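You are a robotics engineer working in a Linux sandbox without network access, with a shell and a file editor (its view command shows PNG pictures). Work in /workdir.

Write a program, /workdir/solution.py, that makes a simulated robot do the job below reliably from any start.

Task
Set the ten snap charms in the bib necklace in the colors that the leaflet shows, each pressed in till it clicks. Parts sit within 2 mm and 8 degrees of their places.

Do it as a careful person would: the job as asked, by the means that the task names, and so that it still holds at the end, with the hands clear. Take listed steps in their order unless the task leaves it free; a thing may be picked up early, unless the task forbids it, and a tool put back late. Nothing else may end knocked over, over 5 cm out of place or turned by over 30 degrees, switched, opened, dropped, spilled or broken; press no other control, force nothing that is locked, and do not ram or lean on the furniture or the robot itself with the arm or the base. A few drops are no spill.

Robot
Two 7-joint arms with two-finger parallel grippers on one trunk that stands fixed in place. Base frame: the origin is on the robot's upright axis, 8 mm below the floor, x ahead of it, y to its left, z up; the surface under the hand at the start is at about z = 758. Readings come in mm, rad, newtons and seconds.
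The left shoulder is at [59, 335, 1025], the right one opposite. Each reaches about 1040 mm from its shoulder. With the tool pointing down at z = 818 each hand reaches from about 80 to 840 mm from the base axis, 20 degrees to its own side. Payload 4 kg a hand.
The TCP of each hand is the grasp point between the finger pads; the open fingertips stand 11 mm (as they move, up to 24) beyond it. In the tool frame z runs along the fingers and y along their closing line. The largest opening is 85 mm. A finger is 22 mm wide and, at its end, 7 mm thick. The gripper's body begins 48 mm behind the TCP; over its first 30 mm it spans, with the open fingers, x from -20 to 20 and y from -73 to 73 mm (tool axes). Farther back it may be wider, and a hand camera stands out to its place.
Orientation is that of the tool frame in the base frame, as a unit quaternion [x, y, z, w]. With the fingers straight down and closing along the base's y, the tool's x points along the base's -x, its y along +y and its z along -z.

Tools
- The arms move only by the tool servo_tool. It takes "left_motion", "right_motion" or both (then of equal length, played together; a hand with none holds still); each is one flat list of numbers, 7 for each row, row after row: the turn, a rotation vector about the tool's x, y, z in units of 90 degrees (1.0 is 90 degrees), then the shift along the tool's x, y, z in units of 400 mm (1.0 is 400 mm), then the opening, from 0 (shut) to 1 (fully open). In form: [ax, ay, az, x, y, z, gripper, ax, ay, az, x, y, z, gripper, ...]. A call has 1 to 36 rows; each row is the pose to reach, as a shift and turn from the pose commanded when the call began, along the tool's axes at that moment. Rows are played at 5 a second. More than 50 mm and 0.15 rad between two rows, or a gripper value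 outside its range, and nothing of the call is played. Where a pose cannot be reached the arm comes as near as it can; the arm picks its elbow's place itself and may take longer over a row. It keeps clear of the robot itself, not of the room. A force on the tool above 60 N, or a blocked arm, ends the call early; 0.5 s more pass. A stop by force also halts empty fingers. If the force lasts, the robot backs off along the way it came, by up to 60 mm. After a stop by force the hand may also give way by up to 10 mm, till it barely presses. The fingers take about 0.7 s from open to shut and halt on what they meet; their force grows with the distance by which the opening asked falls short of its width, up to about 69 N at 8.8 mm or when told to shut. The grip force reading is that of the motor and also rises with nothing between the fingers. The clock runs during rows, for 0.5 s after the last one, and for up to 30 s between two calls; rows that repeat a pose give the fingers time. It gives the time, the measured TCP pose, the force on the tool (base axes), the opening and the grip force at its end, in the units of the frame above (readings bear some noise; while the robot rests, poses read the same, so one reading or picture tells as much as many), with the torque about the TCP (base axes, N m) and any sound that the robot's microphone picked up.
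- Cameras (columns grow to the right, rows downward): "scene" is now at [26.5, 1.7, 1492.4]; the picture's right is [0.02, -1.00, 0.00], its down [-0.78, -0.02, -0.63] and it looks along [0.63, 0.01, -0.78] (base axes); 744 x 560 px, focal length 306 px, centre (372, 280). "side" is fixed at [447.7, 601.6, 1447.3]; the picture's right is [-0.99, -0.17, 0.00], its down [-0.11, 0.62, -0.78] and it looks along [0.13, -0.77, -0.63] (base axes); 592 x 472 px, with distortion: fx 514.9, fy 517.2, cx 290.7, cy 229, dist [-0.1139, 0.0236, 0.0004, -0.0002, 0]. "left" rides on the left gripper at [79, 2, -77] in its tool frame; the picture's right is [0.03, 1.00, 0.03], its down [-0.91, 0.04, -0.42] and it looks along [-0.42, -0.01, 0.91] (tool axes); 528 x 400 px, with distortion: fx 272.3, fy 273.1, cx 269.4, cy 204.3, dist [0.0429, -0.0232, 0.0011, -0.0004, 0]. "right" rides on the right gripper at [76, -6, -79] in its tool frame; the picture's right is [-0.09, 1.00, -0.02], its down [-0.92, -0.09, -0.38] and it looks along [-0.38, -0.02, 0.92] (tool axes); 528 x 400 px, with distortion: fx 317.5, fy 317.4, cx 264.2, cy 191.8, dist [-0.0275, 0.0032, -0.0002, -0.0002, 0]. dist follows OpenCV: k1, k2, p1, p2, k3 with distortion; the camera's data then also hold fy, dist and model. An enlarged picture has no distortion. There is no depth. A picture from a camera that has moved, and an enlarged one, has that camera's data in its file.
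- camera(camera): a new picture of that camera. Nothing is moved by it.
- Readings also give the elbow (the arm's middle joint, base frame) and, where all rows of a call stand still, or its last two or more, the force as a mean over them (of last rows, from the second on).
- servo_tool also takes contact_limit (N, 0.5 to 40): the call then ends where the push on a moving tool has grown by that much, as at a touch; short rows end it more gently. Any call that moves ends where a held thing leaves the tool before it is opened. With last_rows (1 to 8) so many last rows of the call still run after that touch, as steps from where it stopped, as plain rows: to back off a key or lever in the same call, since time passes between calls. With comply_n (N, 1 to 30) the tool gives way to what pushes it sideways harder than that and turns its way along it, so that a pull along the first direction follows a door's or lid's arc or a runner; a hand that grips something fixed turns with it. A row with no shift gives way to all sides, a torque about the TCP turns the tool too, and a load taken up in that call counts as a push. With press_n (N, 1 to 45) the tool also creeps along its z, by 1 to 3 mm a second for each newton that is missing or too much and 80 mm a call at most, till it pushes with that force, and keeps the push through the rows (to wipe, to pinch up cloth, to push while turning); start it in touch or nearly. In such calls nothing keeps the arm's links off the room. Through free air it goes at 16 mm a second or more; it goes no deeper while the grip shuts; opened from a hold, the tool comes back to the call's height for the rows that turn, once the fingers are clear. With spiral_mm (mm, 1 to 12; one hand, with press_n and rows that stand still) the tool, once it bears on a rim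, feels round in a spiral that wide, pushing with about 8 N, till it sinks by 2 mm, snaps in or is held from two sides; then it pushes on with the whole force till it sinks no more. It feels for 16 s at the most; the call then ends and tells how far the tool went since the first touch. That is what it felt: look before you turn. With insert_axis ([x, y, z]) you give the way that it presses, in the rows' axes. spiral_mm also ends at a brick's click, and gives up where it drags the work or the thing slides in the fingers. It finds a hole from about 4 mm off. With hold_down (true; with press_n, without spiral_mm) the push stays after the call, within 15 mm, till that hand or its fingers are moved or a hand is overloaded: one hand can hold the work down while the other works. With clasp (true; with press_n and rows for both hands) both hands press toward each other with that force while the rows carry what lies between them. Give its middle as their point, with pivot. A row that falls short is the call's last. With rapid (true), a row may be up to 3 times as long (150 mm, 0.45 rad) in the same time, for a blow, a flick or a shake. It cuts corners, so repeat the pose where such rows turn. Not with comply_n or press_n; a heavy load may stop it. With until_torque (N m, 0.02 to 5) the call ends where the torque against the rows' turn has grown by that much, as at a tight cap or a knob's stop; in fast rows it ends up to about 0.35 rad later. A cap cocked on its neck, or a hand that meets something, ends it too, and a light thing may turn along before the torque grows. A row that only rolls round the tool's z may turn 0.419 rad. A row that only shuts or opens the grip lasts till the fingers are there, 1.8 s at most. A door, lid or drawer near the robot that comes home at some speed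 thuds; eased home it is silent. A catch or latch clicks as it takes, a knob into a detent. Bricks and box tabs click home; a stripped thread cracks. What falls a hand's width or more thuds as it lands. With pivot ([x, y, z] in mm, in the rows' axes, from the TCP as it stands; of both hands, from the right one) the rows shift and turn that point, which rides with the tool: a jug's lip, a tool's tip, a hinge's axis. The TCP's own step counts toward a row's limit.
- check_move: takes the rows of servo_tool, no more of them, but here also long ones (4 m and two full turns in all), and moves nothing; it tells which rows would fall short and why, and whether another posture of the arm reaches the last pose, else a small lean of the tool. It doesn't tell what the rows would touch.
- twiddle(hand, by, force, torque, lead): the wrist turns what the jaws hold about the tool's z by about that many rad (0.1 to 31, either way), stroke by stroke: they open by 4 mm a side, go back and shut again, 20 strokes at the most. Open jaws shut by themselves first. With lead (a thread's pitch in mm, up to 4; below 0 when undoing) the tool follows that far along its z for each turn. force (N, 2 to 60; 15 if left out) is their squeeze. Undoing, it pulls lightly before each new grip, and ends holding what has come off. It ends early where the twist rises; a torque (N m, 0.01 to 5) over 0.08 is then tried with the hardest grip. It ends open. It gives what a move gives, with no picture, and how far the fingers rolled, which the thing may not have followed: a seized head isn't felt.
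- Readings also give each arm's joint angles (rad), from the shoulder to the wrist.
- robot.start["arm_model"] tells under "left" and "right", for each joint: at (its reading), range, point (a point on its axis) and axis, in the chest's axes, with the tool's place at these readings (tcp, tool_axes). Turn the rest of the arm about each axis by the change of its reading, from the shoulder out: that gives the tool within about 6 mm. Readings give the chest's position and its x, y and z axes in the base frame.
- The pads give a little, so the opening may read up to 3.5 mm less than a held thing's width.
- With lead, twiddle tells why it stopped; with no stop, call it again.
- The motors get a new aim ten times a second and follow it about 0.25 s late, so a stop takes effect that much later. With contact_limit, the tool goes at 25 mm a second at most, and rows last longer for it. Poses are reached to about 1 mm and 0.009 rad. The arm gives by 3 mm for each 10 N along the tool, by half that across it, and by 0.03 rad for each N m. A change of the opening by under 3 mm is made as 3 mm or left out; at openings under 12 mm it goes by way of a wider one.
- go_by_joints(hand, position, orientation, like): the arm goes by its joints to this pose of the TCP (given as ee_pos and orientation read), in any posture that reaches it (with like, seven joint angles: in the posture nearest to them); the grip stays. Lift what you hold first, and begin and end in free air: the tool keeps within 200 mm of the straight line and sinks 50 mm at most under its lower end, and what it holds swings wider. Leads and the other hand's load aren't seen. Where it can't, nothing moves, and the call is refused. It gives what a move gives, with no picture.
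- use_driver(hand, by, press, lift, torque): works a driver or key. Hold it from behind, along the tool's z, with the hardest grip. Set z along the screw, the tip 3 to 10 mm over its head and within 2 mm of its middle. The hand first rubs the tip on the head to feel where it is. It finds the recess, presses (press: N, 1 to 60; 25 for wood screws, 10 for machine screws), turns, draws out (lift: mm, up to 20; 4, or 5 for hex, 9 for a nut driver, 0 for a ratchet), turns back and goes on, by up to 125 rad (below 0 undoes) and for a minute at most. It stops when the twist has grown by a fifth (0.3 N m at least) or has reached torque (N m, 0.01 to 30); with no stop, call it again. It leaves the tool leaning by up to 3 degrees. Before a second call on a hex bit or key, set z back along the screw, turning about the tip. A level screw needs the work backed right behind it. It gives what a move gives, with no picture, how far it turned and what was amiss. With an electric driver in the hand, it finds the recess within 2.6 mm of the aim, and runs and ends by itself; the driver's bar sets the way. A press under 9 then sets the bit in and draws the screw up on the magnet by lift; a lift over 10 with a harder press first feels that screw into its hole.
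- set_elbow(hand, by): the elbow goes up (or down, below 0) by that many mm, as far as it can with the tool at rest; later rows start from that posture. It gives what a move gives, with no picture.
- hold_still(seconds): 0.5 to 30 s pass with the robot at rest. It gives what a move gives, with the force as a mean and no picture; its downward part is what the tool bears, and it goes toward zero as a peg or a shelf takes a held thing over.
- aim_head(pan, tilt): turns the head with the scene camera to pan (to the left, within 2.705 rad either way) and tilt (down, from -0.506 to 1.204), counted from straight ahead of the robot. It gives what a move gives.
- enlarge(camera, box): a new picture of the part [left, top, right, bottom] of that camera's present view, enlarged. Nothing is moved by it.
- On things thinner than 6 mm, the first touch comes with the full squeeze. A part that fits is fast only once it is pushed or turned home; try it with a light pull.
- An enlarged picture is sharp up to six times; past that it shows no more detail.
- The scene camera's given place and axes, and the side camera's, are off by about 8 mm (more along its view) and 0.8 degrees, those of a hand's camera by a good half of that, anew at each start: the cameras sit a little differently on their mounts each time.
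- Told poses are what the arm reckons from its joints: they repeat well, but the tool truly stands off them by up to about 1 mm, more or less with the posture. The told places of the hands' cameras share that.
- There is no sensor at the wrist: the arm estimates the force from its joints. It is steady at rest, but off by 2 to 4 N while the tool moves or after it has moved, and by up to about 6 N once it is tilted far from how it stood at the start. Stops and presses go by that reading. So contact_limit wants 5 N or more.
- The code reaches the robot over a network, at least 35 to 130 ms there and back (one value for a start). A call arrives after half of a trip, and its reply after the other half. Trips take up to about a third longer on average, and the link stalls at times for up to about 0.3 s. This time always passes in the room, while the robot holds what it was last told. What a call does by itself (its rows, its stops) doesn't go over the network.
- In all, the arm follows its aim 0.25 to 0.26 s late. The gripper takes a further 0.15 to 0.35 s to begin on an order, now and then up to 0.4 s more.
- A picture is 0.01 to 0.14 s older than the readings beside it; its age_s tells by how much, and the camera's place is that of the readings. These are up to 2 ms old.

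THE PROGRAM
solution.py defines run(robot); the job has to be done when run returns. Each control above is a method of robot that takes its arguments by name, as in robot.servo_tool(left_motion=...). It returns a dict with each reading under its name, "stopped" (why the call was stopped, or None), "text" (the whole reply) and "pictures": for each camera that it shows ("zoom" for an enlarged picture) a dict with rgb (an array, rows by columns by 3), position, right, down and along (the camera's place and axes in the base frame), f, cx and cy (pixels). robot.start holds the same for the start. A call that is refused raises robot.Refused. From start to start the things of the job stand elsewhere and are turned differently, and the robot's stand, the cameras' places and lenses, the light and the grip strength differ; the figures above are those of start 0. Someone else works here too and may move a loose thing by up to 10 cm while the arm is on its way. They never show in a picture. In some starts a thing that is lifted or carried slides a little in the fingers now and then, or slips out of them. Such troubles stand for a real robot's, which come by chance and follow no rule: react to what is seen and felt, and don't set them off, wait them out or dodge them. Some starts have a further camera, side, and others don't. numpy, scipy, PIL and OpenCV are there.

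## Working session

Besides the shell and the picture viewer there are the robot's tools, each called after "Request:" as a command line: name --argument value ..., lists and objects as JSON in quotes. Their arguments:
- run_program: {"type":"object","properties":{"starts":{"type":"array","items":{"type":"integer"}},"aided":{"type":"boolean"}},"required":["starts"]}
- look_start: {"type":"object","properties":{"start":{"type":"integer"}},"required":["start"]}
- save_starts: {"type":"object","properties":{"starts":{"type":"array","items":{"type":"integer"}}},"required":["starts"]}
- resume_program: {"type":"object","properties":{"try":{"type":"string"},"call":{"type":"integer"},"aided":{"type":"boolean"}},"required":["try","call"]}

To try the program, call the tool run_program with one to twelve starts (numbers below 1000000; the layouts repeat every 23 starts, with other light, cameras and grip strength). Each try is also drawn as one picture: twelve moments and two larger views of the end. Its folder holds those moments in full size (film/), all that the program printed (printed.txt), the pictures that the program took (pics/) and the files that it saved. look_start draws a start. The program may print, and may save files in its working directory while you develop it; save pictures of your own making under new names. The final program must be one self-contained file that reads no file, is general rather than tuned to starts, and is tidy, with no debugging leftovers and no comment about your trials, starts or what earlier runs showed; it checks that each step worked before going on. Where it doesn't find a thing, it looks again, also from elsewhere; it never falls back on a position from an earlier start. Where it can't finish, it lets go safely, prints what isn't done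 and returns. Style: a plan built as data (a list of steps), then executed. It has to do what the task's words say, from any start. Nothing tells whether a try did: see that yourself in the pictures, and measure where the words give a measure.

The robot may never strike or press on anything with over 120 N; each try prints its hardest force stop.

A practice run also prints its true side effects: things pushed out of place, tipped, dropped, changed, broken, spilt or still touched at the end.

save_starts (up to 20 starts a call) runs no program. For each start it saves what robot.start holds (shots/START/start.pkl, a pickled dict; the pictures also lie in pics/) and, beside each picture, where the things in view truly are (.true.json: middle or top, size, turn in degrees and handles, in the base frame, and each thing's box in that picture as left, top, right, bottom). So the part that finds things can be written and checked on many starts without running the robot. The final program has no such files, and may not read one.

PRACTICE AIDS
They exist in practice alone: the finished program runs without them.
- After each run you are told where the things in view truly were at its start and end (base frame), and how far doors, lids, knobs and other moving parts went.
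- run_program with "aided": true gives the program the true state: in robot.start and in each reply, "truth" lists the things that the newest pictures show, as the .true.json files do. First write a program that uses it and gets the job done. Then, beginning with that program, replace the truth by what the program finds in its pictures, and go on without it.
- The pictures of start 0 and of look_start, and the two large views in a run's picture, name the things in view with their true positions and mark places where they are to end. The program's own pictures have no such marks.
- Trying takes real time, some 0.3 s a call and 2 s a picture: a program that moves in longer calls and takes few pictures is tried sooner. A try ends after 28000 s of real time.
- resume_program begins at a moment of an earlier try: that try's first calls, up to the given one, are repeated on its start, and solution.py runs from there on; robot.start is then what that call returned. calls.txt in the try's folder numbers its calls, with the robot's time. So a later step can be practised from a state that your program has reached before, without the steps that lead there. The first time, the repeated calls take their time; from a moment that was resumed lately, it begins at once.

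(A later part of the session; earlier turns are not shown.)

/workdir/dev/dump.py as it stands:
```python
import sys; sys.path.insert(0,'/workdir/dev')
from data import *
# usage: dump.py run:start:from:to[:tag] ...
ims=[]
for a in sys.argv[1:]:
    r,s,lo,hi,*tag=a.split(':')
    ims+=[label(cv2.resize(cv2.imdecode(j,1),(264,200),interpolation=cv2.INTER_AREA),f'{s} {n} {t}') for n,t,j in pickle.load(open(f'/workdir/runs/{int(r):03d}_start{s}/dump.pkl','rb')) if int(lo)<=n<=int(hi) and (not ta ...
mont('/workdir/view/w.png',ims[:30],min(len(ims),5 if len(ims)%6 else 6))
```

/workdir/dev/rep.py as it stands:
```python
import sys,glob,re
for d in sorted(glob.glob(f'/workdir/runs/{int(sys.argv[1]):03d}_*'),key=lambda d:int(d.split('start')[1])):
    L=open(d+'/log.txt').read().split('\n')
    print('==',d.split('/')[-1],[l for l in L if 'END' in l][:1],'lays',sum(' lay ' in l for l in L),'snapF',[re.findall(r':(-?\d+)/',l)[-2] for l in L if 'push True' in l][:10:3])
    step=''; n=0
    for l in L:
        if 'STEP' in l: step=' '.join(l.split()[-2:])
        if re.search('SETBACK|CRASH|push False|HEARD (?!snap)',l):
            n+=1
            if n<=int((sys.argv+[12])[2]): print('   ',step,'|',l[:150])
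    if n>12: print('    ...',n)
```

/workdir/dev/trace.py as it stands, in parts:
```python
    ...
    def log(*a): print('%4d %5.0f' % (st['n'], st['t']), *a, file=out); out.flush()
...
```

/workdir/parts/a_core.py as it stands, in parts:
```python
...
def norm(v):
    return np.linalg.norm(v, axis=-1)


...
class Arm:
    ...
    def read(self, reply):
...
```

Request:
run_program --starts '[16,26,51,52,53,54,56,57,60,61,65,67]' --aided true

```text
start 16: the program ran to its end; ended at 782 s after 502 calls; force stops 0; side effects: none; picture: runs/029_start16/film.png
truly, at the start (base frame, mm): necklace board middle [591.0, 3.0, 758.0], turned 122.0 degrees; snap charm middle [716.0, 226.0, 753.0], turned -141.0 degrees; snap charm middle [561.0, 171.0, 753.0], turned 3.0 degrees; snap charm middle [500.0, 257.0, 765.0], turned -150.0 degrees; snap charm middle [610.0, 349.0, 753.0], turned 93.0 degrees; snap charm middle [651.0, 336.0, 753.0], turned 26.0 degrees; snap charm middle [525.0, 206.0, 766.0], turned -80.0 degrees; snap charm middle [658.0, 147.0, 753.0], turned 15.0 degrees; snap charm middle [656.0, 267.0, 765.0], turned -34.0 degrees; snap charm middle [549.0, 301.0, 753.0], turned -100.0 degrees; snap charm middle [596.0, 203.0, 765.0], turned -55.0 degrees; charm holder middle [599.0, 239.0, 754.0], turned -80.0 degrees; order slip middle [503.0, 573.0, 745.0], turned -79.0 degrees; code scanner power button middle [886.0, 349.0, 1009.0], slid to -0.0 (shut 0.0, open 2.0); hang tag middle [630.0, 576.0, 745.0], turned -74.0 degrees; eyelet press lever middle [757.0, 701.0, 999.0], turned to -0.0 degrees (shut 0.0, open 50.0)
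truly, at the end (base frame, mm): necklace board middle [591.0, 3.0, 758.0], turned 122.0 degrees; snap charm middle [552.0, 40.0, 776.0], turned -173.0 degrees; snap charm middle [588.0, -20.0, 776.0], turned 27.0 degrees; snap charm middle [570.0, 10.0, 776.0], turned 176.0 degrees; snap charm middle [607.0, -50.0, 776.0], turned 67.0 degrees; snap charm middle [623.0, -19.0, 776.0], turned 33.0 degrees; snap charm middle [605.0, 11.0, 776.0], turned -72.0 degrees; snap charm middle [587.0, 41.0, 776.0], turned 109.0 degrees; snap charm middle [640.0, 12.0, 776.0], turned -37.0 degrees; snap charm middle [622.0, 42.0, 776.0], turned 136.0 degrees; snap charm middle [657.0, 43.0, 776.0], turned -93.0 degrees; order slip middle [503.0, 573.0, 745.0], turned -79.0 degrees; flower brooch middle [478.0, 680.0, 749.0], turned -169.0 degrees; charm holder middle [599.0, 239.0, 754.0], turned -80.0 degrees; hang tag middle [630.0, 576.0, 745.0], turned -74.0 degrees
truly, parts that move: code scanner power button slides from 0 (shut) to 2 (open) mm: -0 at the start, -0 to -0 on the way, -0 at the end; eyelet press lever turns from 0 (shut) to 50 (open) degrees: -0 at the start, -0 to -0 on the way, -0 at the end; label printer print button slides from 0 (shut) to 2 (open) mm: -0 at the start, -0 to -0 on the way, -0 at the end; label printer power button slides from 0 (shut) to 2 (open) mm: -0 at the start, -0 to -0 on the way, -0 at the end; seal embosser handle turns from 0 (shut) to 18 (open) degrees: -0 at the start, -0 to -0 on the way, -0 at the end; label printer lid turns from 0 (shut) to 100 (open) degrees: -0 at the start, -0 to -0 on the way, -0 at the end
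All ten charms have clicked into their sockets.

start 26: the program ran to its end; ended at 727 s after 462 calls; force stops 0; side effects: none; picture: runs/029_start26/film.png
truly, at the start (base frame, mm): necklace board middle [540.0, -36.0, 761.0], turned -120.0 degrees; snap charm middle [526.0, 155.0, 768.0], turned -92.0 degrees; snap charm middle [621.0, 255.0, 755.0], turned -95.0 degrees; snap charm middle [543.0, 266.0, 755.0], turned -91.0 degrees; snap charm middle [478.0, 211.0, 768.0], turned -19.0 degrees; snap charm middle [603.0, 152.0, 768.0], turned -92.0 degrees; snap charm middle [488.0, 156.0, 768.0], turned -92.0 degrees; snap charm middle [604.0, 192.0, 768.0], turned -92.0 degrees; snap charm middle [581.0, 270.0, 755.0], turned -39.0 degrees; snap charm middle [689.0, 171.0, 755.0], turned 39.0 degrees; snap charm middle [565.0, 153.0, 768.0], turned -92.0 degrees; order slip middle [514.0, 530.0, 747.0], turned -87.0 degrees; hang tag middle [640.0, 516.0, 747.0], turned -82.0 degrees; eyelet press lever middle [783.0, 622.0, 1002.0], turned to -0.0 degrees (shut 0.0, open 50.0); flower brooch middle [504.0, 639.0, 751.0], turned -177.0 degrees; gift box lid middle [634.0, 640.0, 774.0], turned -174.0 degrees
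truly, at the end (base frame, mm): necklace board middle [541.0, -36.0, 761.0], turned -120.0 degrees; snap charm middle [581.0, 3.0, 779.0], turned -75.0 degrees; snap charm middle [562.0, -28.0, 779.0], turned -128.0 degrees; snap charm middle [544.0, -59.0, 779.0], turned -89.0 degrees; snap charm middle [526.0, -90.0, 779.0], turned -59.0 degrees; snap charm middle [545.0, 3.0, 779.0], turned -83.0 degrees; snap charm middle [526.0, -28.0, 779.0], turned -92.0 degrees; snap charm middle [508.0, -59.0, 779.0], turned -111.0 degrees; snap charm middle [509.0, 4.0, 779.0], turned -112.0 degrees; snap charm middle [490.0, -27.0, 779.0], turned 35.0 degrees; snap charm middle [472.0, 4.0, 779.0], turned -32.0 degrees; order slip middle [514.0, 530.0, 747.0], turned -87.0 degrees; flower brooch middle [504.0, 639.0, 751.0], turned -177.0 degrees; bracelet sleeve middle [617.0, -557.0, 753.0], turned -87.0 degrees; hang tag middle [640.0, 516.0, 747.0], turned -82.0 degrees; sold stamp middle [596.0, -668.0, 782.0], turned -87.0 degrees
truly, parts that move: eyelet press lever turns from 0 (shut) to 50 (open) degrees: -0 at the start, -0 to -0 on the way, -0 at the end; label printer print button slides from 0 (shut) to 2 (open) mm: -0 at the start, -0 to -0 on the way, -0 at the end; label printer power button slides from 0 (shut) to 2 (open) mm: -0 at the start, -0 to -0 on the way, -0 at the end; label printer lid turns from 0 (shut) to 100 (open) degrees: -0 at the start, -0 to -0 on the way, -0 at the end; code scanner power button slides from 0 (shut) to 2 (open) mm: -0 at the start, -0 to -0 on the way, -0 at the end; seal embosser handle turns from 0 (shut) to 18 (open) degrees: -0 at the start, -0 to -0 on the way, -0 at the end
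All ten charms have clicked into their sockets.

start 51: the program ran to its end; ended at 632 s after 394 calls; force stops 0; side effects: none; picture: runs/029_start51/film.png
truly, at the start (base frame, mm): necklace board middle [612.0, -220.0, 770.0], turned -91.0 degrees; snap charm middle [663.0, 27.0, 777.0], turned -166.0 degrees; snap charm middle [582.0, 47.0, 777.0], turned 167.0 degrees; snap charm middle [547.0, 93.0, 777.0], turned -117.0 degrees; snap charm middle [588.0, 138.0, 765.0], turned 92.0 degrees; snap charm middle [658.0, 123.0, 765.0], turned 160.0 degrees; snap charm middle [548.0, 39.0, 778.0], turned -104.0 degrees; snap charm middle [718.0, -40.0, 765.0], turned -174.0 degrees; snap charm middle [705.0, -10.0, 777.0], turned 51.0 degrees; snap charm middle [696.0, 133.0, 765.0], turned 105.0 degrees; snap charm middle [716.0, 45.0, 777.0], turned 85.0 degrees; order slip middle [585.0, 370.0, 758.0], turned -91.0 degrees; charm holder middle [624.0, 40.0, 766.0], turned -104.0 degrees; hang tag middle [710.0, 347.0, 758.0], turned -86.0 degrees; flower brooch middle [583.0, 480.0, 763.0], turned 179.0 degrees; gift box lid middle [713.0, 472.0, 785.0], turned -178.0 degrees
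truly, at the end (base frame, mm): necklace board middle [612.0, -221.0, 770.0], turned -91.0 degrees; snap charm middle [626.0, -174.0, 786.0], turned 151.0 degrees; snap charm middle [626.0, -205.0, 786.0], turned 89.0 degrees; snap charm middle [625.0, -237.0, 786.0], turned 138.0 degrees; snap charm middle [625.0, -268.0, 786.0], turned 21.0 degrees; snap charm middle [599.0, -189.0, 786.0], turned 140.0 degrees; snap charm middle [598.0, -221.0, 786.0], turned -174.0 degrees; snap charm middle [598.0, -252.0, 786.0], turned -179.0 degrees; snap charm middle [571.0, -205.0, 786.0], turned 47.0 degrees; snap charm middle [571.0, -236.0, 786.0], turned 89.0 degrees; snap charm middle [544.0, -220.0, 786.0], turned 42.0 degrees; flower brooch middle [583.0, 480.0, 763.0], turned 179.0 degrees; order slip middle [585.0, 370.0, 758.0], turned -91.0 degrees; bead bracelet middle [606.0, 580.0, 764.0]
truly, parts that move: label printer print button slides from 0 (shut) to 2 (open) mm: -0 at the start, -0 to -0 on the way, -0 at the end; label printer power button slides from 0 (shut) to 2 (open) mm: -0 at the start, -0 to -0 on the way, -0 at the end; label printer lid turns from 0 (shut) to 100 (open) degrees: -0 at the start, -0 to -0 on the way, -0 at the end; seal embosser handle turns from 0 (shut) to 18 (open) degrees: -0 at the start, -0 to -0 on the way, -0 at the end; code scanner power button slides from 0 (shut) to 2 (open) mm: -0 at the start, -0 to -0 on the way, -0 at the end
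All ten charms have clicked into their sockets.

start 52: the program ran to its end; ended at 672 s after 427 calls; force stops 0; side effects: none; picture: runs/029_start52/film.png
truly, at the start (base frame, mm): necklace board middle [590.0, -76.0, 760.0], turned -68.0 degrees; snap charm middle [577.0, 125.0, 766.0], turned -82.0 degrees; snap charm middle [575.0, 217.0, 754.0], turned -141.0 degrees; snap charm middle [672.0, 275.0, 754.0], turned -179.0 degrees; snap charm middle [535.0, 161.0, 766.0], turned -82.0 degrees; snap charm middle [633.0, 118.0, 766.0], turned -149.0 degrees; snap charm middle [538.0, 83.0, 754.0], turned 179.0 degrees; snap charm middle [546.0, 263.0, 754.0], turned -38.0 degrees; snap charm middle [614.0, 254.0, 754.0], turned 12.0 degrees; snap charm middle [703.0, 159.0, 766.0], turned 40.0 degrees; snap charm middle [611.0, 153.0, 766.0], turned -45.0 degrees; charm holder middle [610.0, 151.0, 755.0], turned -82.0 degrees; order slip middle [520.0, 492.0, 747.0], turned -82.0 degrees; hang tag middle [647.0, 490.0, 747.0], turned -77.0 degrees; code scanner power button middle [893.0, 253.0, 1011.0], slid to -0.0 (shut 0.0, open 2.0); flower brooch middle [499.0, 600.0, 751.0], turned -172.0 degrees
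truly, at the end (base frame, mm): necklace board middle [590.0, -76.0, 760.0], turned -68.0 degrees; snap charm middle [584.0, -26.0, 776.0], turned -94.0 degrees; snap charm middle [609.0, -86.0, 776.0], turned 166.0 degrees; snap charm middle [596.0, -56.0, 776.0], turned 152.0 degrees; snap charm middle [621.0, -116.0, 776.0], turned -102.0 degrees; snap charm middle [564.0, -51.0, 776.0], turned -174.0 degrees; snap charm middle [576.0, -81.0, 776.0], turned -173.0 degrees; snap charm middle [589.0, -111.0, 776.0], turned -96.0 degrees; snap charm middle [557.0, -107.0, 776.0], turned -48.0 degrees; snap charm middle [544.0, -77.0, 776.0], turned 35.0 degrees; snap charm middle [524.0, -103.0, 776.0], turned -55.0 degrees; order slip middle [520.0, 492.0, 747.0], turned -82.0 degrees; flower brooch middle [499.0, 600.0, 751.0], turned -172.0 degrees; hang tag middle [647.0, 490.0, 747.0], turned -77.0 degrees; gift box lid middle [629.0, 614.0, 774.0], turned -169.0 degrees; bead bracelet middle [505.0, 702.0, 753.0]
truly, parts that move: code scanner power button slides from 0 (shut) to 2 (open) mm: -0 at the start, -0 to -0 on the way, -0 at the end; label printer print button slides from 0 (shut) to 2 (open) mm: -0 at the start, -0 to -0 on the way, -0 at the end; label printer power button slides from 0 (shut) to 2 (open) mm: -0 at the start, -0 to -0 on the way, -0 at the end; label printer lid turns from 0 (shut) to 100 (open) degrees: -0 at the start, -0 to -0 on the way, -0 at the end; seal embosser handle turns from 0 (shut) to 18 (open) degrees: -0 at the start, -0 to -0 on the way, -0 at the end
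All ten charms have clicked into their sockets.

start 53: the program ran to its end; ended at 679 s after 416 calls; force stops 0; side effects: none; picture: runs/029_start53/film.png
truly, at the start (base frame, mm): necklace board middle [648.0, -171.0, 769.0], turned -101.0 degrees; snap charm middle [622.0, 13.0, 777.0], turned 116.0 degrees; snap charm middle [598.0, -27.0, 763.0], turned -24.0 degrees; snap charm middle [588.0, 124.0, 763.0], turned -104.0 degrees; snap charm middle [704.0, 160.0, 763.0], turned -125.0 degrees; snap charm middle [586.0, 8.0, 777.0], turned -24.0 degrees; snap charm middle [603.0, 38.0, 776.0], turned 24.0 degrees; snap charm middle [671.0, 6.0, 776.0], turned -166.0 degrees; snap charm middle [639.0, 88.0, 763.0], turned 9.0 degrees; snap charm middle [762.0, 30.0, 763.0], turned 2.0 degrees; snap charm middle [761.0, 67.0, 763.0], turned 10.0 degrees; charm holder middle [654.0, 38.0, 764.0], turned -81.0 degrees; order slip middle [566.0, 378.0, 755.0], turned -82.0 degrees; hang tag middle [692.0, 376.0, 755.0], turned -77.0 degrees; flower brooch middle [545.0, 486.0, 759.0], turned -172.0 degrees; gift box lid middle [674.0, 500.0, 781.0], turned -169.0 degrees
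truly, at the end (base frame, mm): necklace board middle [648.0, -171.0, 769.0], turned -101.0 degrees; snap charm middle [673.0, -121.0, 787.0], turned 144.0 degrees; snap charm middle [659.0, -192.0, 787.0], turned 4.0 degrees; snap charm middle [666.0, -156.0, 787.0], turned -99.0 degrees; snap charm middle [652.0, -227.0, 787.0], turned -168.0 degrees; snap charm middle [639.0, -133.0, 787.0], turned -87.0 degrees; snap charm middle [632.0, -168.0, 787.0], turned 1.0 degrees; snap charm middle [625.0, -203.0, 787.0], turned 168.0 degrees; snap charm middle [605.0, -145.0, 787.0], turned -87.0 degrees; snap charm middle [598.0, -180.0, 787.0], turned -3.0 degrees; snap charm middle [571.0, -156.0, 787.0], turned 7.0 degrees; flower brooch middle [545.0, 486.0, 759.0], turned -172.0 degrees; order slip middle [566.0, 378.0, 755.0], turned -82.0 degrees; bead bracelet middle [550.0, 588.0, 760.0]; gift box lid middle [674.0, 500.0, 781.0], turned -169.0 degrees; gift box middle [674.0, 500.0, 770.0], turned -169.0 degrees
truly, parts that move: label printer power button slides from 0 (shut) to 2 (open) mm: -0 at the start, -0 to -0 on the way, -0 at the end; label printer print button slides from 0 (shut) to 2 (open) mm: -0 at the start, -0 to -0 on the way, -0 at the end; label printer lid turns from 0 (shut) to 100 (open) degrees: -0 at the start, -0 to -0 on the way, -0 at the end; seal embosser handle turns from 0 (shut) to 18 (open) degrees: -0 at the start, -0 to -0 on the way, -0 at the end; code scanner power button slides from 0 (shut) to 2 (open) mm: -0 at the start, -0 to -0 on the way, -0 at the end
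All ten charms have clicked into their sockets.

start 54: the program ran to its end; ended at 639 s after 409 calls; force stops 0; side effects: none; picture: runs/029_start54/film.png
truly, at the start (base frame, mm): necklace board middle [591.0, 37.0, 771.0], turned 96.0 degrees; snap charm middle [610.0, 206.0, 777.0], turned 91.0 degrees; snap charm middle [555.0, 168.0, 777.0], turned -125.0 degrees; snap charm middle [488.0, 212.0, 777.0], turned -72.0 degrees; snap charm middle [631.0, 313.0, 765.0], turned 56.0 degrees; snap charm middle [642.0, 240.0, 776.0], turned 171.0 degrees; snap charm middle [502.0, 171.0, 777.0], turned -72.0 degrees; snap charm middle [665.0, 204.0, 776.0], turned 72.0 degrees; snap charm middle [566.0, 285.0, 765.0], turned 76.0 degrees; snap charm middle [553.0, 336.0, 765.0], turned -135.0 degrees; snap charm middle [574.0, 194.0, 777.0], turned -72.0 degrees; charm holder middle [567.0, 215.0, 765.0], turned -72.0 degrees; order slip middle [489.0, 569.0, 757.0], turned -82.0 degrees; code scanner power button middle [863.0, 330.0, 1021.0], slid to -0.0 (shut 0.0, open 2.0)
truly, at the end (base frame, mm): necklace board middle [591.0, 36.0, 771.0], turned 97.0 degrees; snap charm middle [583.0, -19.0, 789.0], turned 40.0 degrees; snap charm middle [575.0, 52.0, 789.0], turned -110.0 degrees; snap charm middle [579.0, 17.0, 789.0], turned -74.0 degrees; snap charm middle [571.0, 88.0, 789.0], turned -7.0 degrees; snap charm middle [612.0, 2.0, 789.0], turned -158.0 degrees; snap charm middle [608.0, 38.0, 789.0], turned -76.0 degrees; snap charm middle [604.0, 73.0, 789.0], turned 58.0 degrees; snap charm middle [636.0, 59.0, 789.0], turned 30.0 degrees; snap charm middle [640.0, 24.0, 789.0], turned -99.0 degrees; snap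 charm middle [669.0, 45.0, 789.0], turned -102.0 degrees; order slip middle [489.0, 569.0, 757.0], turned -82.0 degrees; flower brooch middle [468.0, 677.0, 761.0], turned 8.0 degrees; charm holder middle [567.0, 215.0, 765.0], turned -72.0 degrees; hang tag middle [616.0, 567.0, 757.0], turned -77.0 degrees; bracelet sleeve middle [697.0, -503.0, 763.0], turned -82.0 degrees
truly, parts that move: code scanner power button slides from 0 (shut) to 2 (open) mm: -0 at the start, -0 to -0 on the way, -0 at the end; label printer print button slides from 0 (shut) to 2 (open) mm: -0 at the start, -0 to -0 on the way, -0 at the end; label printer power button slides from 0 (shut) to 2 (open) mm: -0 at the start, -0 to -0 on the way, -0 at the end; label printer lid turns from 0 (shut) to 100 (open) degrees: -0 at the start, -0 to -0 on the way, -0 at the end; seal embosser handle turns from 0 (shut) to 18 (open) degrees: -0 at the start, -0 to -0 on the way, -0 at the end
All ten charms have clicked into their sockets.

start 56: the program ran to its end; ended at 674 s after 428 calls; force stops 0; side effects: none; picture: runs/029_start56/film.png
truly, at the start (base frame, mm): necklace board middle [652.0, -72.0, 764.0], turned -84.0 degrees; snap charm middle [555.0, 232.0, 758.0], turned -110.0 degrees; snap charm middle [624.0, 145.0, 770.0], turned -26.0 degrees; snap charm middle [529.0, 141.0, 771.0], turned 112.0 degrees; snap charm middle [580.0, 163.0, 772.0], turned -80.0 degrees; snap charm middle [596.0, 212.0, 758.0], turned -12.0 degrees; snap charm middle [546.0, 116.0, 772.0], turned -80.0 degrees; snap charm middle [690.0, 123.0, 771.0], turned 25.0 degrees; snap charm middle [617.0, 82.0, 758.0], turned -110.0 degrees; snap charm middle [669.0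, 228.0, 758.0], turned -55.0 degrees; snap charm middle [728.0, 152.0, 771.0], turned 132.0 degrees; charm holder middle [623.0, 150.0, 759.0], turned -80.0 degrees; leaflet middle [907.0, -171.0, 945.0], turned -80.0 degrees; label printer print button middle [879.0, 22.0, 838.0], slid to -0.0 (shut 0.0, open 2.0); order slip middle [524.0, 477.0, 751.0], turned -80.0 degrees; label printer power button middle [868.0, 89.0, 838.0], slid to -0.0 (shut 0.0, open 2.0)
truly, at the end (base frame, mm): necklace board middle [650.0, -72.0, 764.0], turned -85.0 degrees; snap charm middle [669.0, -120.0, 780.0], turned -180.0 degrees; snap charm middle [665.0, -87.0, 780.0], turned -164.0 degrees; snap charm middle [662.0, -54.0, 780.0], turned 17.0 degrees; snap charm middle [659.0, -21.0, 780.0], turned -86.0 degrees; snap charm middle [638.0, -106.0, 780.0], turned -91.0 degrees; snap charm middle [635.0, -73.0, 780.0], turned -149.0 degrees; snap charm middle [632.0, -40.0, 780.0], turned -10.0 degrees; snap charm middle [605.0, -59.0, 780.0], turned -92.0 degrees; snap charm middle [608.0, -92.0, 780.0], turned -128.0 degrees; snap charm middle [578.0, -78.0, 780.0], turned 118.0 degrees; order slip middle [524.0, 477.0, 751.0], turned -80.0 degrees; flower brooch middle [501.0, 585.0, 756.0], turned -170.0 degrees; bead bracelet middle [504.0, 687.0, 756.0]; gift box lid middle [630.0, 602.0, 777.0], turned -167.0 degrees; hang tag middle [651.0, 478.0, 751.0], turned -75.0 degrees
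truly, parts that move: label printer print button slides from 0 (shut) to 2 (open) mm: -0 at the start, -0 to -0 on the way, -0 at the end; label printer power button slides from 0 (shut) to 2 (open) mm: -0 at the start, -0 to -0 on the way, -0 at the end; label printer lid turns from 0 (shut) to 100 (open) degrees: -0 at the start, -0 to -0 on the way, -0 at the end; seal embosser handle turns from 0 (shut) to 18 (open) degrees: -0 at the start, -0 to -0 on the way, -0 at the end; code scanner power button slides from 0 (shut) to 2 (open) mm: -0 at the start, -0 to -0 on the way, -0 at the end
All ten charms have clicked into their sockets.

start 57: the program ran to its end; ended at 752 s after 448 calls; force stops 0; side effects: none; picture: runs/029_start57/film.png
truly, at the start (base frame, mm): necklace board middle [590.0, -276.0, 771.0], turned -95.0 degrees; snap charm middle [673.0, 39.0, 766.0], turned 171.0 degrees; snap charm middle [622.0, -117.0, 766.0], turned -10.0 degrees; snap charm middle [604.0, -46.0, 778.0], turned 149.0 degrees; snap charm middle [727.0, -91.0, 778.0], turned 78.0 degrees; snap charm middle [746.0, 13.0, 766.0], turned -28.0 degrees; snap charm middle [589.0, -74.0, 778.0], turned 5.0 degrees; snap charm middle [749.0, -133.0, 778.0], turned -116.0 degrees; snap charm middle [766.0, -67.0, 778.0], turned 30.0 degrees; snap charm middle [666.0, -71.0, 778.0], turned -142.0 degrees; snap charm middle [674.0, -128.0, 766.0], turned -123.0 degrees; leaflet middle [804.0, -462.0, 952.0], turned -100.0 degrees; bead bracelet middle [752.0, 485.0, 764.0]; flower brooch middle [713.0, 391.0, 763.0], turned -12.0 degrees; charm holder middle [676.0, -67.0, 767.0], turned -108.0 degrees
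truly, at the end (base frame, mm): necklace board middle [590.0, -276.0, 771.0], turned -95.0 degrees; snap charm middle [608.0, -227.0, 788.0], turned 110.0 degrees; snap charm middle [602.0, -294.0, 788.0], turned 24.0 degrees; snap charm middle [605.0, -261.0, 788.0], turned 69.0 degrees; snap charm middle [599.0, -328.0, 788.0], turned 64.0 degrees; snap charm middle [572.0, -308.0, 788.0], turned -91.0 degrees; snap charm middle [575.0, -275.0, 788.0], turned -77.0 degrees; snap charm middle [578.0, -241.0, 788.0], turned -107.0 degrees; snap charm middle [544.0, -289.0, 788.0], turned -1.0 degrees; snap charm middle [547.0, -256.0, 788.0], turned -123.0 degrees; snap charm middle [516.0, -270.0, 788.0], turned -84.0 degrees
truly, parts that move: label printer print button slides from 0 (shut) to 2 (open) mm: -0 at the start, -0 to -0 on the way, -0 at the end; label printer power button slides from 0 (shut) to 2 (open) mm: -0 at the start, -0 to -0 on the way, -0 at the end; code scanner power button slides from 0 (shut) to 2 (open) mm: -0 at the start, -0 to -0 on the way, -0 at the end; seal embosser handle turns from 0 (shut) to 18 (open) degrees: -0 at the start, -0 to -0 on the way, -0 at the end; label printer lid turns from 0 (shut) to 100 (open) degrees: -0 at the start, -0 to -0 on the way, -0 at the end
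All ten charms have clicked into their sockets.

start 60: the program ran to its end; ended at 665 s after 407 calls; force stops 0; side effects: none; picture: runs/029_start60/film.png
truly, at the start (base frame, mm): necklace board middle [656.0, -179.0, 759.0], turned -35.0 degrees; snap charm middle [710.0, 36.0, 765.0], turned -85.0 degrees; snap charm middle [633.0, 30.0, 765.0], turned -85.0 degrees; snap charm middle [574.0, 63.0, 764.0], turned -152.0 degrees; snap charm middle [714.0, 145.0, 753.0], turned -45.0 degrees; snap charm middle [642.0, 125.0, 753.0], turned -44.0 degrees; snap charm middle [595.0, 27.0, 765.0], turned -85.0 degrees; snap charm middle [638.0, 10.0, 764.0], turned -85.0 degrees; snap charm middle [706.0, 189.0, 753.0], turned -20.0 degrees; snap charm middle [615.0, 172.0, 753.0], turned -78.0 degrees; snap charm middle [736.0, 28.0, 764.0], turned -16.0 degrees; charm holder middle [670.0, 54.0, 753.0], turned -85.0 degrees; order slip middle [588.0, 410.0, 745.0], turned -83.0 degrees
truly, at the end (base frame, mm): necklace board middle [656.0, -179.0, 759.0], turned -35.0 degrees; snap charm middle [620.0, -136.0, 777.0], turned -111.0 degrees; snap charm middle [679.0, -177.0, 777.0], turned -144.0 degrees; snap charm middle [650.0, -156.0, 777.0], turned -163.0 degrees; snap charm middle [709.0, -197.0, 777.0], turned -80.0 degrees; snap charm middle [676.0, -213.0, 777.0], turned -71.0 degrees; snap charm middle [647.0, -192.0, 777.0], turned -95.0 degrees; snap charm middle [617.0, -171.0, 777.0], turned -83.0 degrees; snap charm middle [644.0, -228.0, 777.0], turned -56.0 degrees; snap charm middle [614.0, -207.0, 777.0], turned -68.0 degrees; snap charm middle [611.0, -243.0, 777.0], turned 13.0 degrees; flower brooch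 middle [570.0, 518.0, 749.0], turned -173.0 degrees; order slip middle [588.0, 410.0, 745.0], turned -83.0 degrees; bead bracelet middle [578.0, 620.0, 751.0]
truly, parts that move: label printer print button slides from 0 (shut) to 2 (open) mm: -0 at the start, -0 to -0 on the way, -0 at the end; label printer power button slides from 0 (shut) to 2 (open) mm: -0 at the start, -0 to -0 on the way, -0 at the end; label printer lid turns from 0 (shut) to 100 (open) degrees: -0 at the start, -0 to -0 on the way, -0 at the end; seal embosser handle turns from 0 (shut) to 18 (open) degrees: -0 at the start, -0 to -0 on the way, -0 at the end
All ten charms have clicked into their sockets.

start 61: the program ran to its end; ended at 779 s after 478 calls; force stops 0; side effects: none; picture: runs/029_start61/film.png
truly, at the start (base frame, mm): necklace board middle [639.0, -178.0, 760.0], turned -19.0 degrees; snap charm middle [606.0, 57.0, 768.0], turned -82.0 degrees; snap charm middle [701.0, 206.0, 754.0], turned 70.0 degrees; snap charm middle [629.0, 201.0, 754.0], turned -132.0 degrees; snap charm middle [546.0, 108.0, 767.0], turned -6.0 degrees; snap charm middle [705.0, 54.0, 767.0], turned -157.0 degrees; snap charm middle [570.0, 52.0, 768.0], turned -82.0 degrees; snap charm middle [673.0, 110.0, 768.0], turned -82.0 degrees; snap charm middle [613.0, 153.0, 754.0], turned -96.0 degrees; snap charm middle [756.0, 112.0, 754.0], turned 131.0 degrees; snap charm middle [642.0, 62.0, 768.0], turned -82.0 degrees; charm holder middle [639.0, 83.0, 755.0], turned -82.0 degrees; order slip middle [566.0, 430.0, 746.0], turned -81.0 degrees; hang tag middle [693.0, 429.0, 746.0], turned -76.0 degrees; flower brooch middle [545.0, 538.0, 751.0], turned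 -171.0 degrees; leaflet middle [940.0, -224.0, 940.0], turned -81.0 degrees
truly, at the end (base frame, mm): necklace board middle [547.0, -171.0, 760.0], turned -18.0 degrees; snap charm middle [500.0, -140.0, 778.0], turned -143.0 degrees; snap charm middle [568.0, -162.0, 778.0], turned 32.0 degrees; snap charm middle [534.0, -151.0, 778.0], turned -164.0 degrees; snap charm middle [603.0, -173.0, 778.0], turned 3.0 degrees; snap charm middle [576.0, -198.0, 778.0], turned -149.0 degrees; snap charm middle [542.0, -186.0, 778.0], turned -166.0 degrees; snap charm middle [507.0, -175.0, 778.0], turned -125.0 degrees; snap charm middle [549.0, -222.0, 778.0], turned 139.0 degrees; snap charm middle [515.0, -211.0, 778.0], turned 68.0 degrees; snap charm middle [522.0, -246.0, 778.0], turned -152.0 degrees; order slip middle [566.0, 430.0, 746.0], turned -81.0 degrees; flower brooch middle [545.0, 538.0, 751.0], turned -171.0 degrees; bead bracelet middle [549.0, 640.0, 752.0]; gift box lid middle [674.0, 553.0, 773.0], turned -168.0 degrees
truly, parts that move: label printer print button slides from 0 (shut) to 2 (open) mm: -0 at the start, -0 to -0 on the way, -0 at the end; label printer power button slides from 0 (shut) to 2 (open) mm: -0 at the start, -0 to -0 on the way, -0 at the end; seal embosser handle turns from 0 (shut) to 18 (open) degrees: -0 at the start, -0 to -0 on the way, -0 at the end; label printer lid turns from 0 (shut) to 100 (open) degrees: -0 at the start, -0 to -0 on the way, -0 at the end; code scanner power button slides from 0 (shut) to 2 (open) mm: -0 at the start, -0 to -0 on the way, -0 at the end
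All ten charms have clicked into their sockets.

start 65: the program ran to its end; ended at 768 s after 491 calls; force stops 0; side effects: none; picture: runs/029_start65/film.png
truly, at the start (base frame, mm): necklace board middle [541.0, -206.0, 754.0], turned 46.0 degrees; snap charm middle [551.0, 98.0, 749.0], turned -166.0 degrees; snap charm middle [531.0, 24.0, 760.0], turned -85.0 degrees; snap charm middle [575.0, 58.0, 760.0], turned -24.0 degrees; snap charm middle [642.0, 121.0, 749.0], turned 97.0 degrees; snap charm middle [604.0, -16.0, 760.0], turned -45.0 degrees; snap charm middle [466.0, -1.0, 760.0], turned -72.0 degrees; snap charm middle [486.0, 54.0, 762.0], turned -93.0 degrees; snap charm middle [575.0, 137.0, 749.0], turned 98.0 degrees; snap charm middle [647.0, -9.0, 760.0], turned -79.0 degrees; snap charm middle [559.0, 7.0, 762.0], turned -93.0 degrees; charm holder middle [560.0, 28.0, 750.0], turned -93.0 degrees; label printer print button middle [816.0, -116.0, 829.0], slid to -0.0 (shut 0.0, open 2.0); leaflet middle [824.0, -310.0, 936.0], turned -86.0 degrees; label printer power button middle [812.0, -48.0, 829.0], slid to -0.0 (shut 0.0, open 2.0); order slip middle [511.0, 374.0, 742.0], turned -86.0 degrees
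truly, at the end (base frame, mm): necklace board middle [541.0, -207.0, 754.0], turned 46.0 degrees; snap charm middle [565.0, -164.0, 769.0], turned 162.0 degrees; snap charm middle [543.0, -186.0, 769.0], turned -160.0 degrees; snap charm middle [521.0, -209.0, 769.0], turned -129.0 degrees; snap charm middle [499.0, -232.0, 769.0], turned 52.0 degrees; snap charm middle [574.0, -194.0, 769.0], turned 178.0 degrees; snap charm middle [552.0, -216.0, 769.0], turned 21.0 degrees; snap charm middle [530.0, -239.0, 769.0], turned -151.0 degrees; snap charm middle [582.0, -224.0, 769.0], turned 42.0 degrees; snap charm middle [561.0, -247.0, 769.0], turned -98.0 degrees; snap charm middle [591.0, -254.0, 769.0], turned -144.0 degrees; flower brooch middle [499.0, 484.0, 746.0], turned -176.0 degrees; order slip middle [511.0, 374.0, 742.0], turned -86.0 degrees; bead bracelet middle [513.0, 585.0, 747.0]; gift box lid middle [629.0, 487.0, 768.0], turned -173.0 degrees; gift box middle [629.0, 487.0, 756.0], turned -173.0 degrees
truly, parts that move: label printer print button slides from 0 (shut) to 2 (open) mm: -0 at the start, -0 to -0 on the way, -0 at the end; label printer power button slides from 0 (shut) to 2 (open) mm: -0 at the start, -0 to -0 on the way, -0 at the end; seal embosser handle turns from 0 (shut) to 18 (open) degrees: -0 at the start, -0 to -0 on the way, -0 at the end; code scanner power button slides from 0 (shut) to 2 (open) mm: -0 at the start, -0 to -0 on the way, -0 at the end; label printer lid turns from 0 (shut) to 100 (open) degrees: -0 at the start, -0 to -0 on the way, -0 at the end
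All ten charms have clicked into their sockets.

start 67: the program ran to its end; ended at 699 s after 438 calls; force stops 0; side effects: none; picture: runs/029_start67/film.png
truly, at the start (base frame, mm): necklace board middle [547.0, -55.0, 772.0], turned -85.0 degrees; snap charm middle [562.0, 159.0, 778.0], turned 92.0 degrees; snap charm middle [639.0, 148.0, 779.0], turned -86.0 degrees; snap charm middle [547.0, 247.0, 766.0], turned -78.0 degrees; snap charm middle [680.0, 151.0, 779.0], turned -86.0 degrees; snap charm middle [649.0, 107.0, 766.0], turned 10.0 degrees; snap charm middle [598.0, 145.0, 779.0], turned -86.0 degrees; snap charm middle [513.0, 181.0, 779.0], turned -86.0 degrees; snap charm middle [677.0, 192.0, 779.0], turned -86.0 degrees; snap charm middle [656.0, 243.0, 766.0], turned -66.0 degrees; snap charm middle [527.0, 124.0, 778.0], turned 46.0 degrees; charm holder middle [596.0, 166.0, 767.0], turned -86.0 degrees; order slip middle [532.0, 513.0, 759.0], turned -86.0 degrees; hang tag middle [659.0, 501.0, 759.0], turned -81.0 degrees; code scanner power button middle [887.0, 246.0, 1023.0], slid to -0.0 (shut 0.0, open 2.0); flower brooch middle [520.0, 622.0, 763.0], turned -176.0 degrees
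truly, at the end (base frame, mm): necklace board middle [547.0, -55.0, 772.0], turned -85.0 degrees; snap charm middle [557.0, -3.0, 789.0], turned 21.0 degrees; snap charm middle [560.0, -37.0, 789.0], turned -106.0 degrees; snap charm middle [563.0, -71.0, 789.0], turned -151.0 degrees; snap charm middle [566.0, -105.0, 789.0], turned -82.0 degrees; snap charm middle [529.0, -23.0, 789.0], turned 79.0 degrees; snap charm middle [532.0, -56.0, 789.0], turned -71.0 degrees; snap charm middle [535.0, -90.0, 789.0], turned -158.0 degrees; snap charm middle [504.0, -76.0, 789.0], turned -92.0 degrees; snap charm middle [501.0, -42.0, 789.0], turned -129.0 degrees; snap charm middle [473.0, -62.0, 789.0], turned 136.0 degrees; order slip middle [532.0, 513.0, 759.0], turned -86.0 degrees; flower brooch middle [520.0, 622.0, 763.0], turned -176.0 degrees; bracelet sleeve middle [658.0, -571.0, 765.0], turned -86.0 degrees; hang tag middle [659.0, 501.0, 759.0], turned -81.0 degrees
truly, parts that move: code scanner power button slides from 0 (shut) to 2 (open) mm: -0 at the start, -0 to -0 on the way, -0 at the end; label printer print button slides from 0 (shut) to 2 (open) mm: -0 at the start, -0 to -0 on the way, -0 at the end; label printer power button slides from 0 (shut) to 2 (open) mm: -0 at the start, -0 to -0 on the way, -0 at the end; label printer lid turns from 0 (shut) to 100 (open) degrees: -0 at the start, -0 to -0 on the way, -0 at the end; seal embosser handle turns from 0 (shut) to 18 (open) degrees: -0 at the start, -0 to -0 on the way, -0 at the end
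All ten charms have clicked into their sockets.
```

```bash
cd /workdir; python dev/rep.py 29 | cut -c1-170; python dev/lays.py 29; python - <<'E'
import glob,re,numpy as np
np.set_printoptions(precision=2,suppress=True)
st={};rf={}
for f in glob.glob('runs/029*/log.txt'):
    L=open(f).read().split('\n')
    for i,l in enumerate(L):
        m=re.search(r'fit \w+ \d (\w+) .* tilt (\d+) .* tr (\S+) tint (\S+) (\S+)',l)
        if m and int(m[2])<60 and float(m[3])>.56: st.setdefault(m[1],[]).append([float(m[k]) for k in (4,5,3)])
        m=re.search(r'refind \[.*?\] (\S+)',l)
        if m: rf.setdefault('held' if 'lower' in L[i-1] else 'pre' if 'grasp' in L[i-1] else 'sock',[]).append(float(m[1]))
for c,v in st.items(): v=np.array(v); print(c,len(v),v.min(0),np.median(v,0),v.max(0))
for c,v in rf.items(): print(c,len(v),np.sort(v)[:8],np.median(v))
E
```

```text
== 029_start16 [' 502   780 END empty [] cpu 102 pics 121'] lays 2 snapF ['16', '14', '14', '18']
== 029_start26 [' 462   725 END empty [] cpu 103 pics 117'] lays 2 snapF ['19', '6', '15', '18']
== 029_start51 [' 394   630 END empty [] cpu 84 pics 110'] lays 0 snapF ['17', '14', '15', '15']
== 029_start52 [' 427   670 END empty [] cpu 91 pics 110'] lays 0 snapF ['15', '19', '16', '21']
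== 029_start53 [' 416   677 END empty [] cpu 84 pics 111'] lays 0 snapF ['17', '18', '18', '16']
== 029_start54 [' 409   637 END empty [] cpu 100 pics 118'] lays 0 snapF ['16', '15', '14', '15']
    4 blue |  163   263 SETBACK the charm is no longer where it was
== 029_start56 [' 428   672 END empty [] cpu 90 pics 112'] lays 0 snapF ['15', '16', '15', '15']
== 029_start57 [' 448   748 END empty [] cpu 157 pics 119'] lays 0 snapF ['16', '17', '17', '19']
    1 purple |   63   114 SETBACK the charm is no longer where it was
== 029_start60 [' 407   663 END empty [] cpu 92 pics 112'] lays 0 snapF ['15', '18', '20', '14']
== 029_start61 [' 478   776 END empty [] cpu 112 pics 120'] lays 0 snapF ['18', '14', '15', '17']
    the necklace |   19    41 SETBACK the sockets are not where they were
    3 purple |  167   284 push False 1.6/0.4:4/1 1.5/0.0:7/1 1.3/0.2:11/1 -0.7/0.2:13/2 -0.7/0.3:18/0 -0.8/0.4:22/1 -0.8/0.5:26/1 -0.6/0.4:1/3
    4 teal |  216   358 push False 1.1/0.7:5/2 1.1/0.6:8/1 1.0/0.6:12/1 -0.9/0.3:14/1 -1.0/0.3:17/1 -1.0/0.4:21/1 -1.0/0.5:26/2 -0.9/0.4:3/1
    5 blue |  265   437 push False 1.1/0.9:4/2 1.0/0.6:9/1 -0.3/0.6:12/1 -0.8/0.4:15/1 -0.7/0.2:20/2 -0.8/0.3:26/1 -0.8/0.4:30/1 -0.5/0.2:1/4
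    10 yellow |  458   750 push False 1.4/0.2:5/1 1.4/0.3:8/1 1.2/0.3:12/1 -1.0/0.2:14/1 -1.0/0.4:18/1 -1.1/0.5:22/1 -1.2/0.7:26/1 -0.9/0.3:3/2
== 029_start65 [' 491   767 END empty [] cpu 105 pics 122'] lays 1 snapF ['15', '17', '15', '17']
    5 teal |  230   362 SETBACK the charm is no longer where it was
== 029_start67 [' 438   697 END empty [] cpu 97 pics 114'] lays 0 snapF ['19', '18', '18', '16']
 45 (s16:339 was 90 x2 lean -45 drop 1) -> 30 T31 mv 10
 46 (s65:329 was 92 x-11 lean 0 drop 0) -> 31 T31 mv 9
 48 (s26:382 was 90 x2 lean -42 drop 1) -> 0 T0 mv 2
 89 (s26:358 was 180 x-3 lean -45 drop 2) -> 90 T90 mv 19
 92 (s16:313 was 180 x-6 lean -42 drop 2) -> 90 T90 mv 21
blue 28 [-0.22 -0.25  0.74] [-0.18 -0.19  0.9 ] [ 0.01 -0.05  0.99]
teal 29 [-0.28 -0.02  0.8 ] [-0.24  0.03  0.87] [-0.16  0.05  0.99]
pink 29 [-0.02 -0.08  0.59] [ 0.12 -0.05  0.87] [ 0.18 -0.02  0.92]
red 14 [ 0.26 -0.04  0.79] [0.38 0.   0.84] [0.46 0.03 0.91]
purple 25 [-0.02 -0.26  0.85] [ 0.01 -0.21  0.95] [ 0.03 -0.18  0.99]
yellow 14 [0.11 0.2  0.85] [0.17 0.24 0.91] [0.23 0.29 0.94]
pre 128 [0.03 0.22 0.27 0.58 0.61 0.63 0.69 0.74] 0.95
held 121 [0.64 0.64 0.66 0.66 0.67 0.67 0.68 0.68] 0.78
sock 4 [0.96 0.97 0.99 0.99] 0.98
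```

```bash
cd /workdir && grep -E "fit .*(blue .*tint 0\.|pink .*tint -0)" runs/029*/log.txt | cut -c9-170; python - <<'E'
import glob,re,numpy as np
for f in sorted(glob.glob('runs/02[379]*/log.txt')):
    L=open(f).read().split('\n')
    if '027_start26' in f: L=L[:90]
    for i,l in enumerate(L):
        m=re.search(r'refind \[(.*?)\] (\S+)',l)
        if m and 'lower' in L[i-1] and np.linalg.norm(np.array(m[1].split(),float))>1.3: print(f[5:17],l[:100])
        if m and 'grasp' in L[i-1] and 0.3<float(m[2])<0.65: print(f[5:17],'PRE',l[:100])
        if 'slipped' in l or 'left the tool' in l or 'thud' in l: print(f[5:17],l[:100])
E
grep -l "left the tool" runs/*/log.txt runs/*/printed.txt
```

```text
_start57/log.txt: 370   627 fit left 3 blue [765.8 -66.3 780.7] tilt 32 az 11 tr 0.87 tint 0.01 -0.05 err [-1.2  0.5  1.1] T31
_start67/log.txt: 178   288 fit left 2 pink [678.9 150.5 781.7] tilt 0 az 0 tr 0.59 tint -0.02 -0.05 err [-1.1 -0.5  0.8] T0
_start67/log.txt: 180   291 fit left 3 pink [678.9 150.6 781.7] tilt 0 az 0 tr 0.60 tint -0.02 -0.05 err [-1.1 -0.4  0.9] T0
023_start17/ PRE  132   222 refind [ 0.9 -0.8  0.2] 0.60 err [-1.2  0.4 -0.3] T180
023_start17/ PRE  158   272 refind [-0.1 -0.  -0. ] 0.57 err [-0.4  0.6  0.3] T180
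027_start13/ PRE  210   324 refind [-0.6 -0.3 -0. ] 0.59 err [ 1.2  0.5 -1.2] T180
027_start13/ PRE  236   368 refind [-0.2  0.2  0.1] 0.63 err [ 0.6 -0.  -1. ] T90
027_start17/ PRE  132   217 refind [ 0.1 -1.   0. ] 0.64 err [-1.   0.2 -1.1] T180
029_start16/ PRE  308   473 refind [0.5 0.2 0. ] 0.63 err [ 0.3  0.6 -0.7] T180
029_start16/ PRE  334   520 refind [ 0.2  0.  -0. ] 0.61 err [-0.   0.8 -0.2] T90
029_start26/ PRE  352   557 refind [-0.2 -0.3 -0. ] 0.58 err [-0.3 -0.2 -1.1] T180
029_start57/  264   458 refind [ 1.2 -1.6 -1.3] 0.66 err [-1.2  1.6  2.5] T0
runs/020_start13/log.txt
runs/020_start22/log.txt
runs/008_start2/printed.txt
runs/009_start2/printed.txt
runs/021_start13/printed.txt
runs/022_start13/printed.txt
```

```bash
cd /workdir && python dev/dump.py 29:67:179:200 29:57:262:270 29:57:370:371
```

```text
(no output)
```

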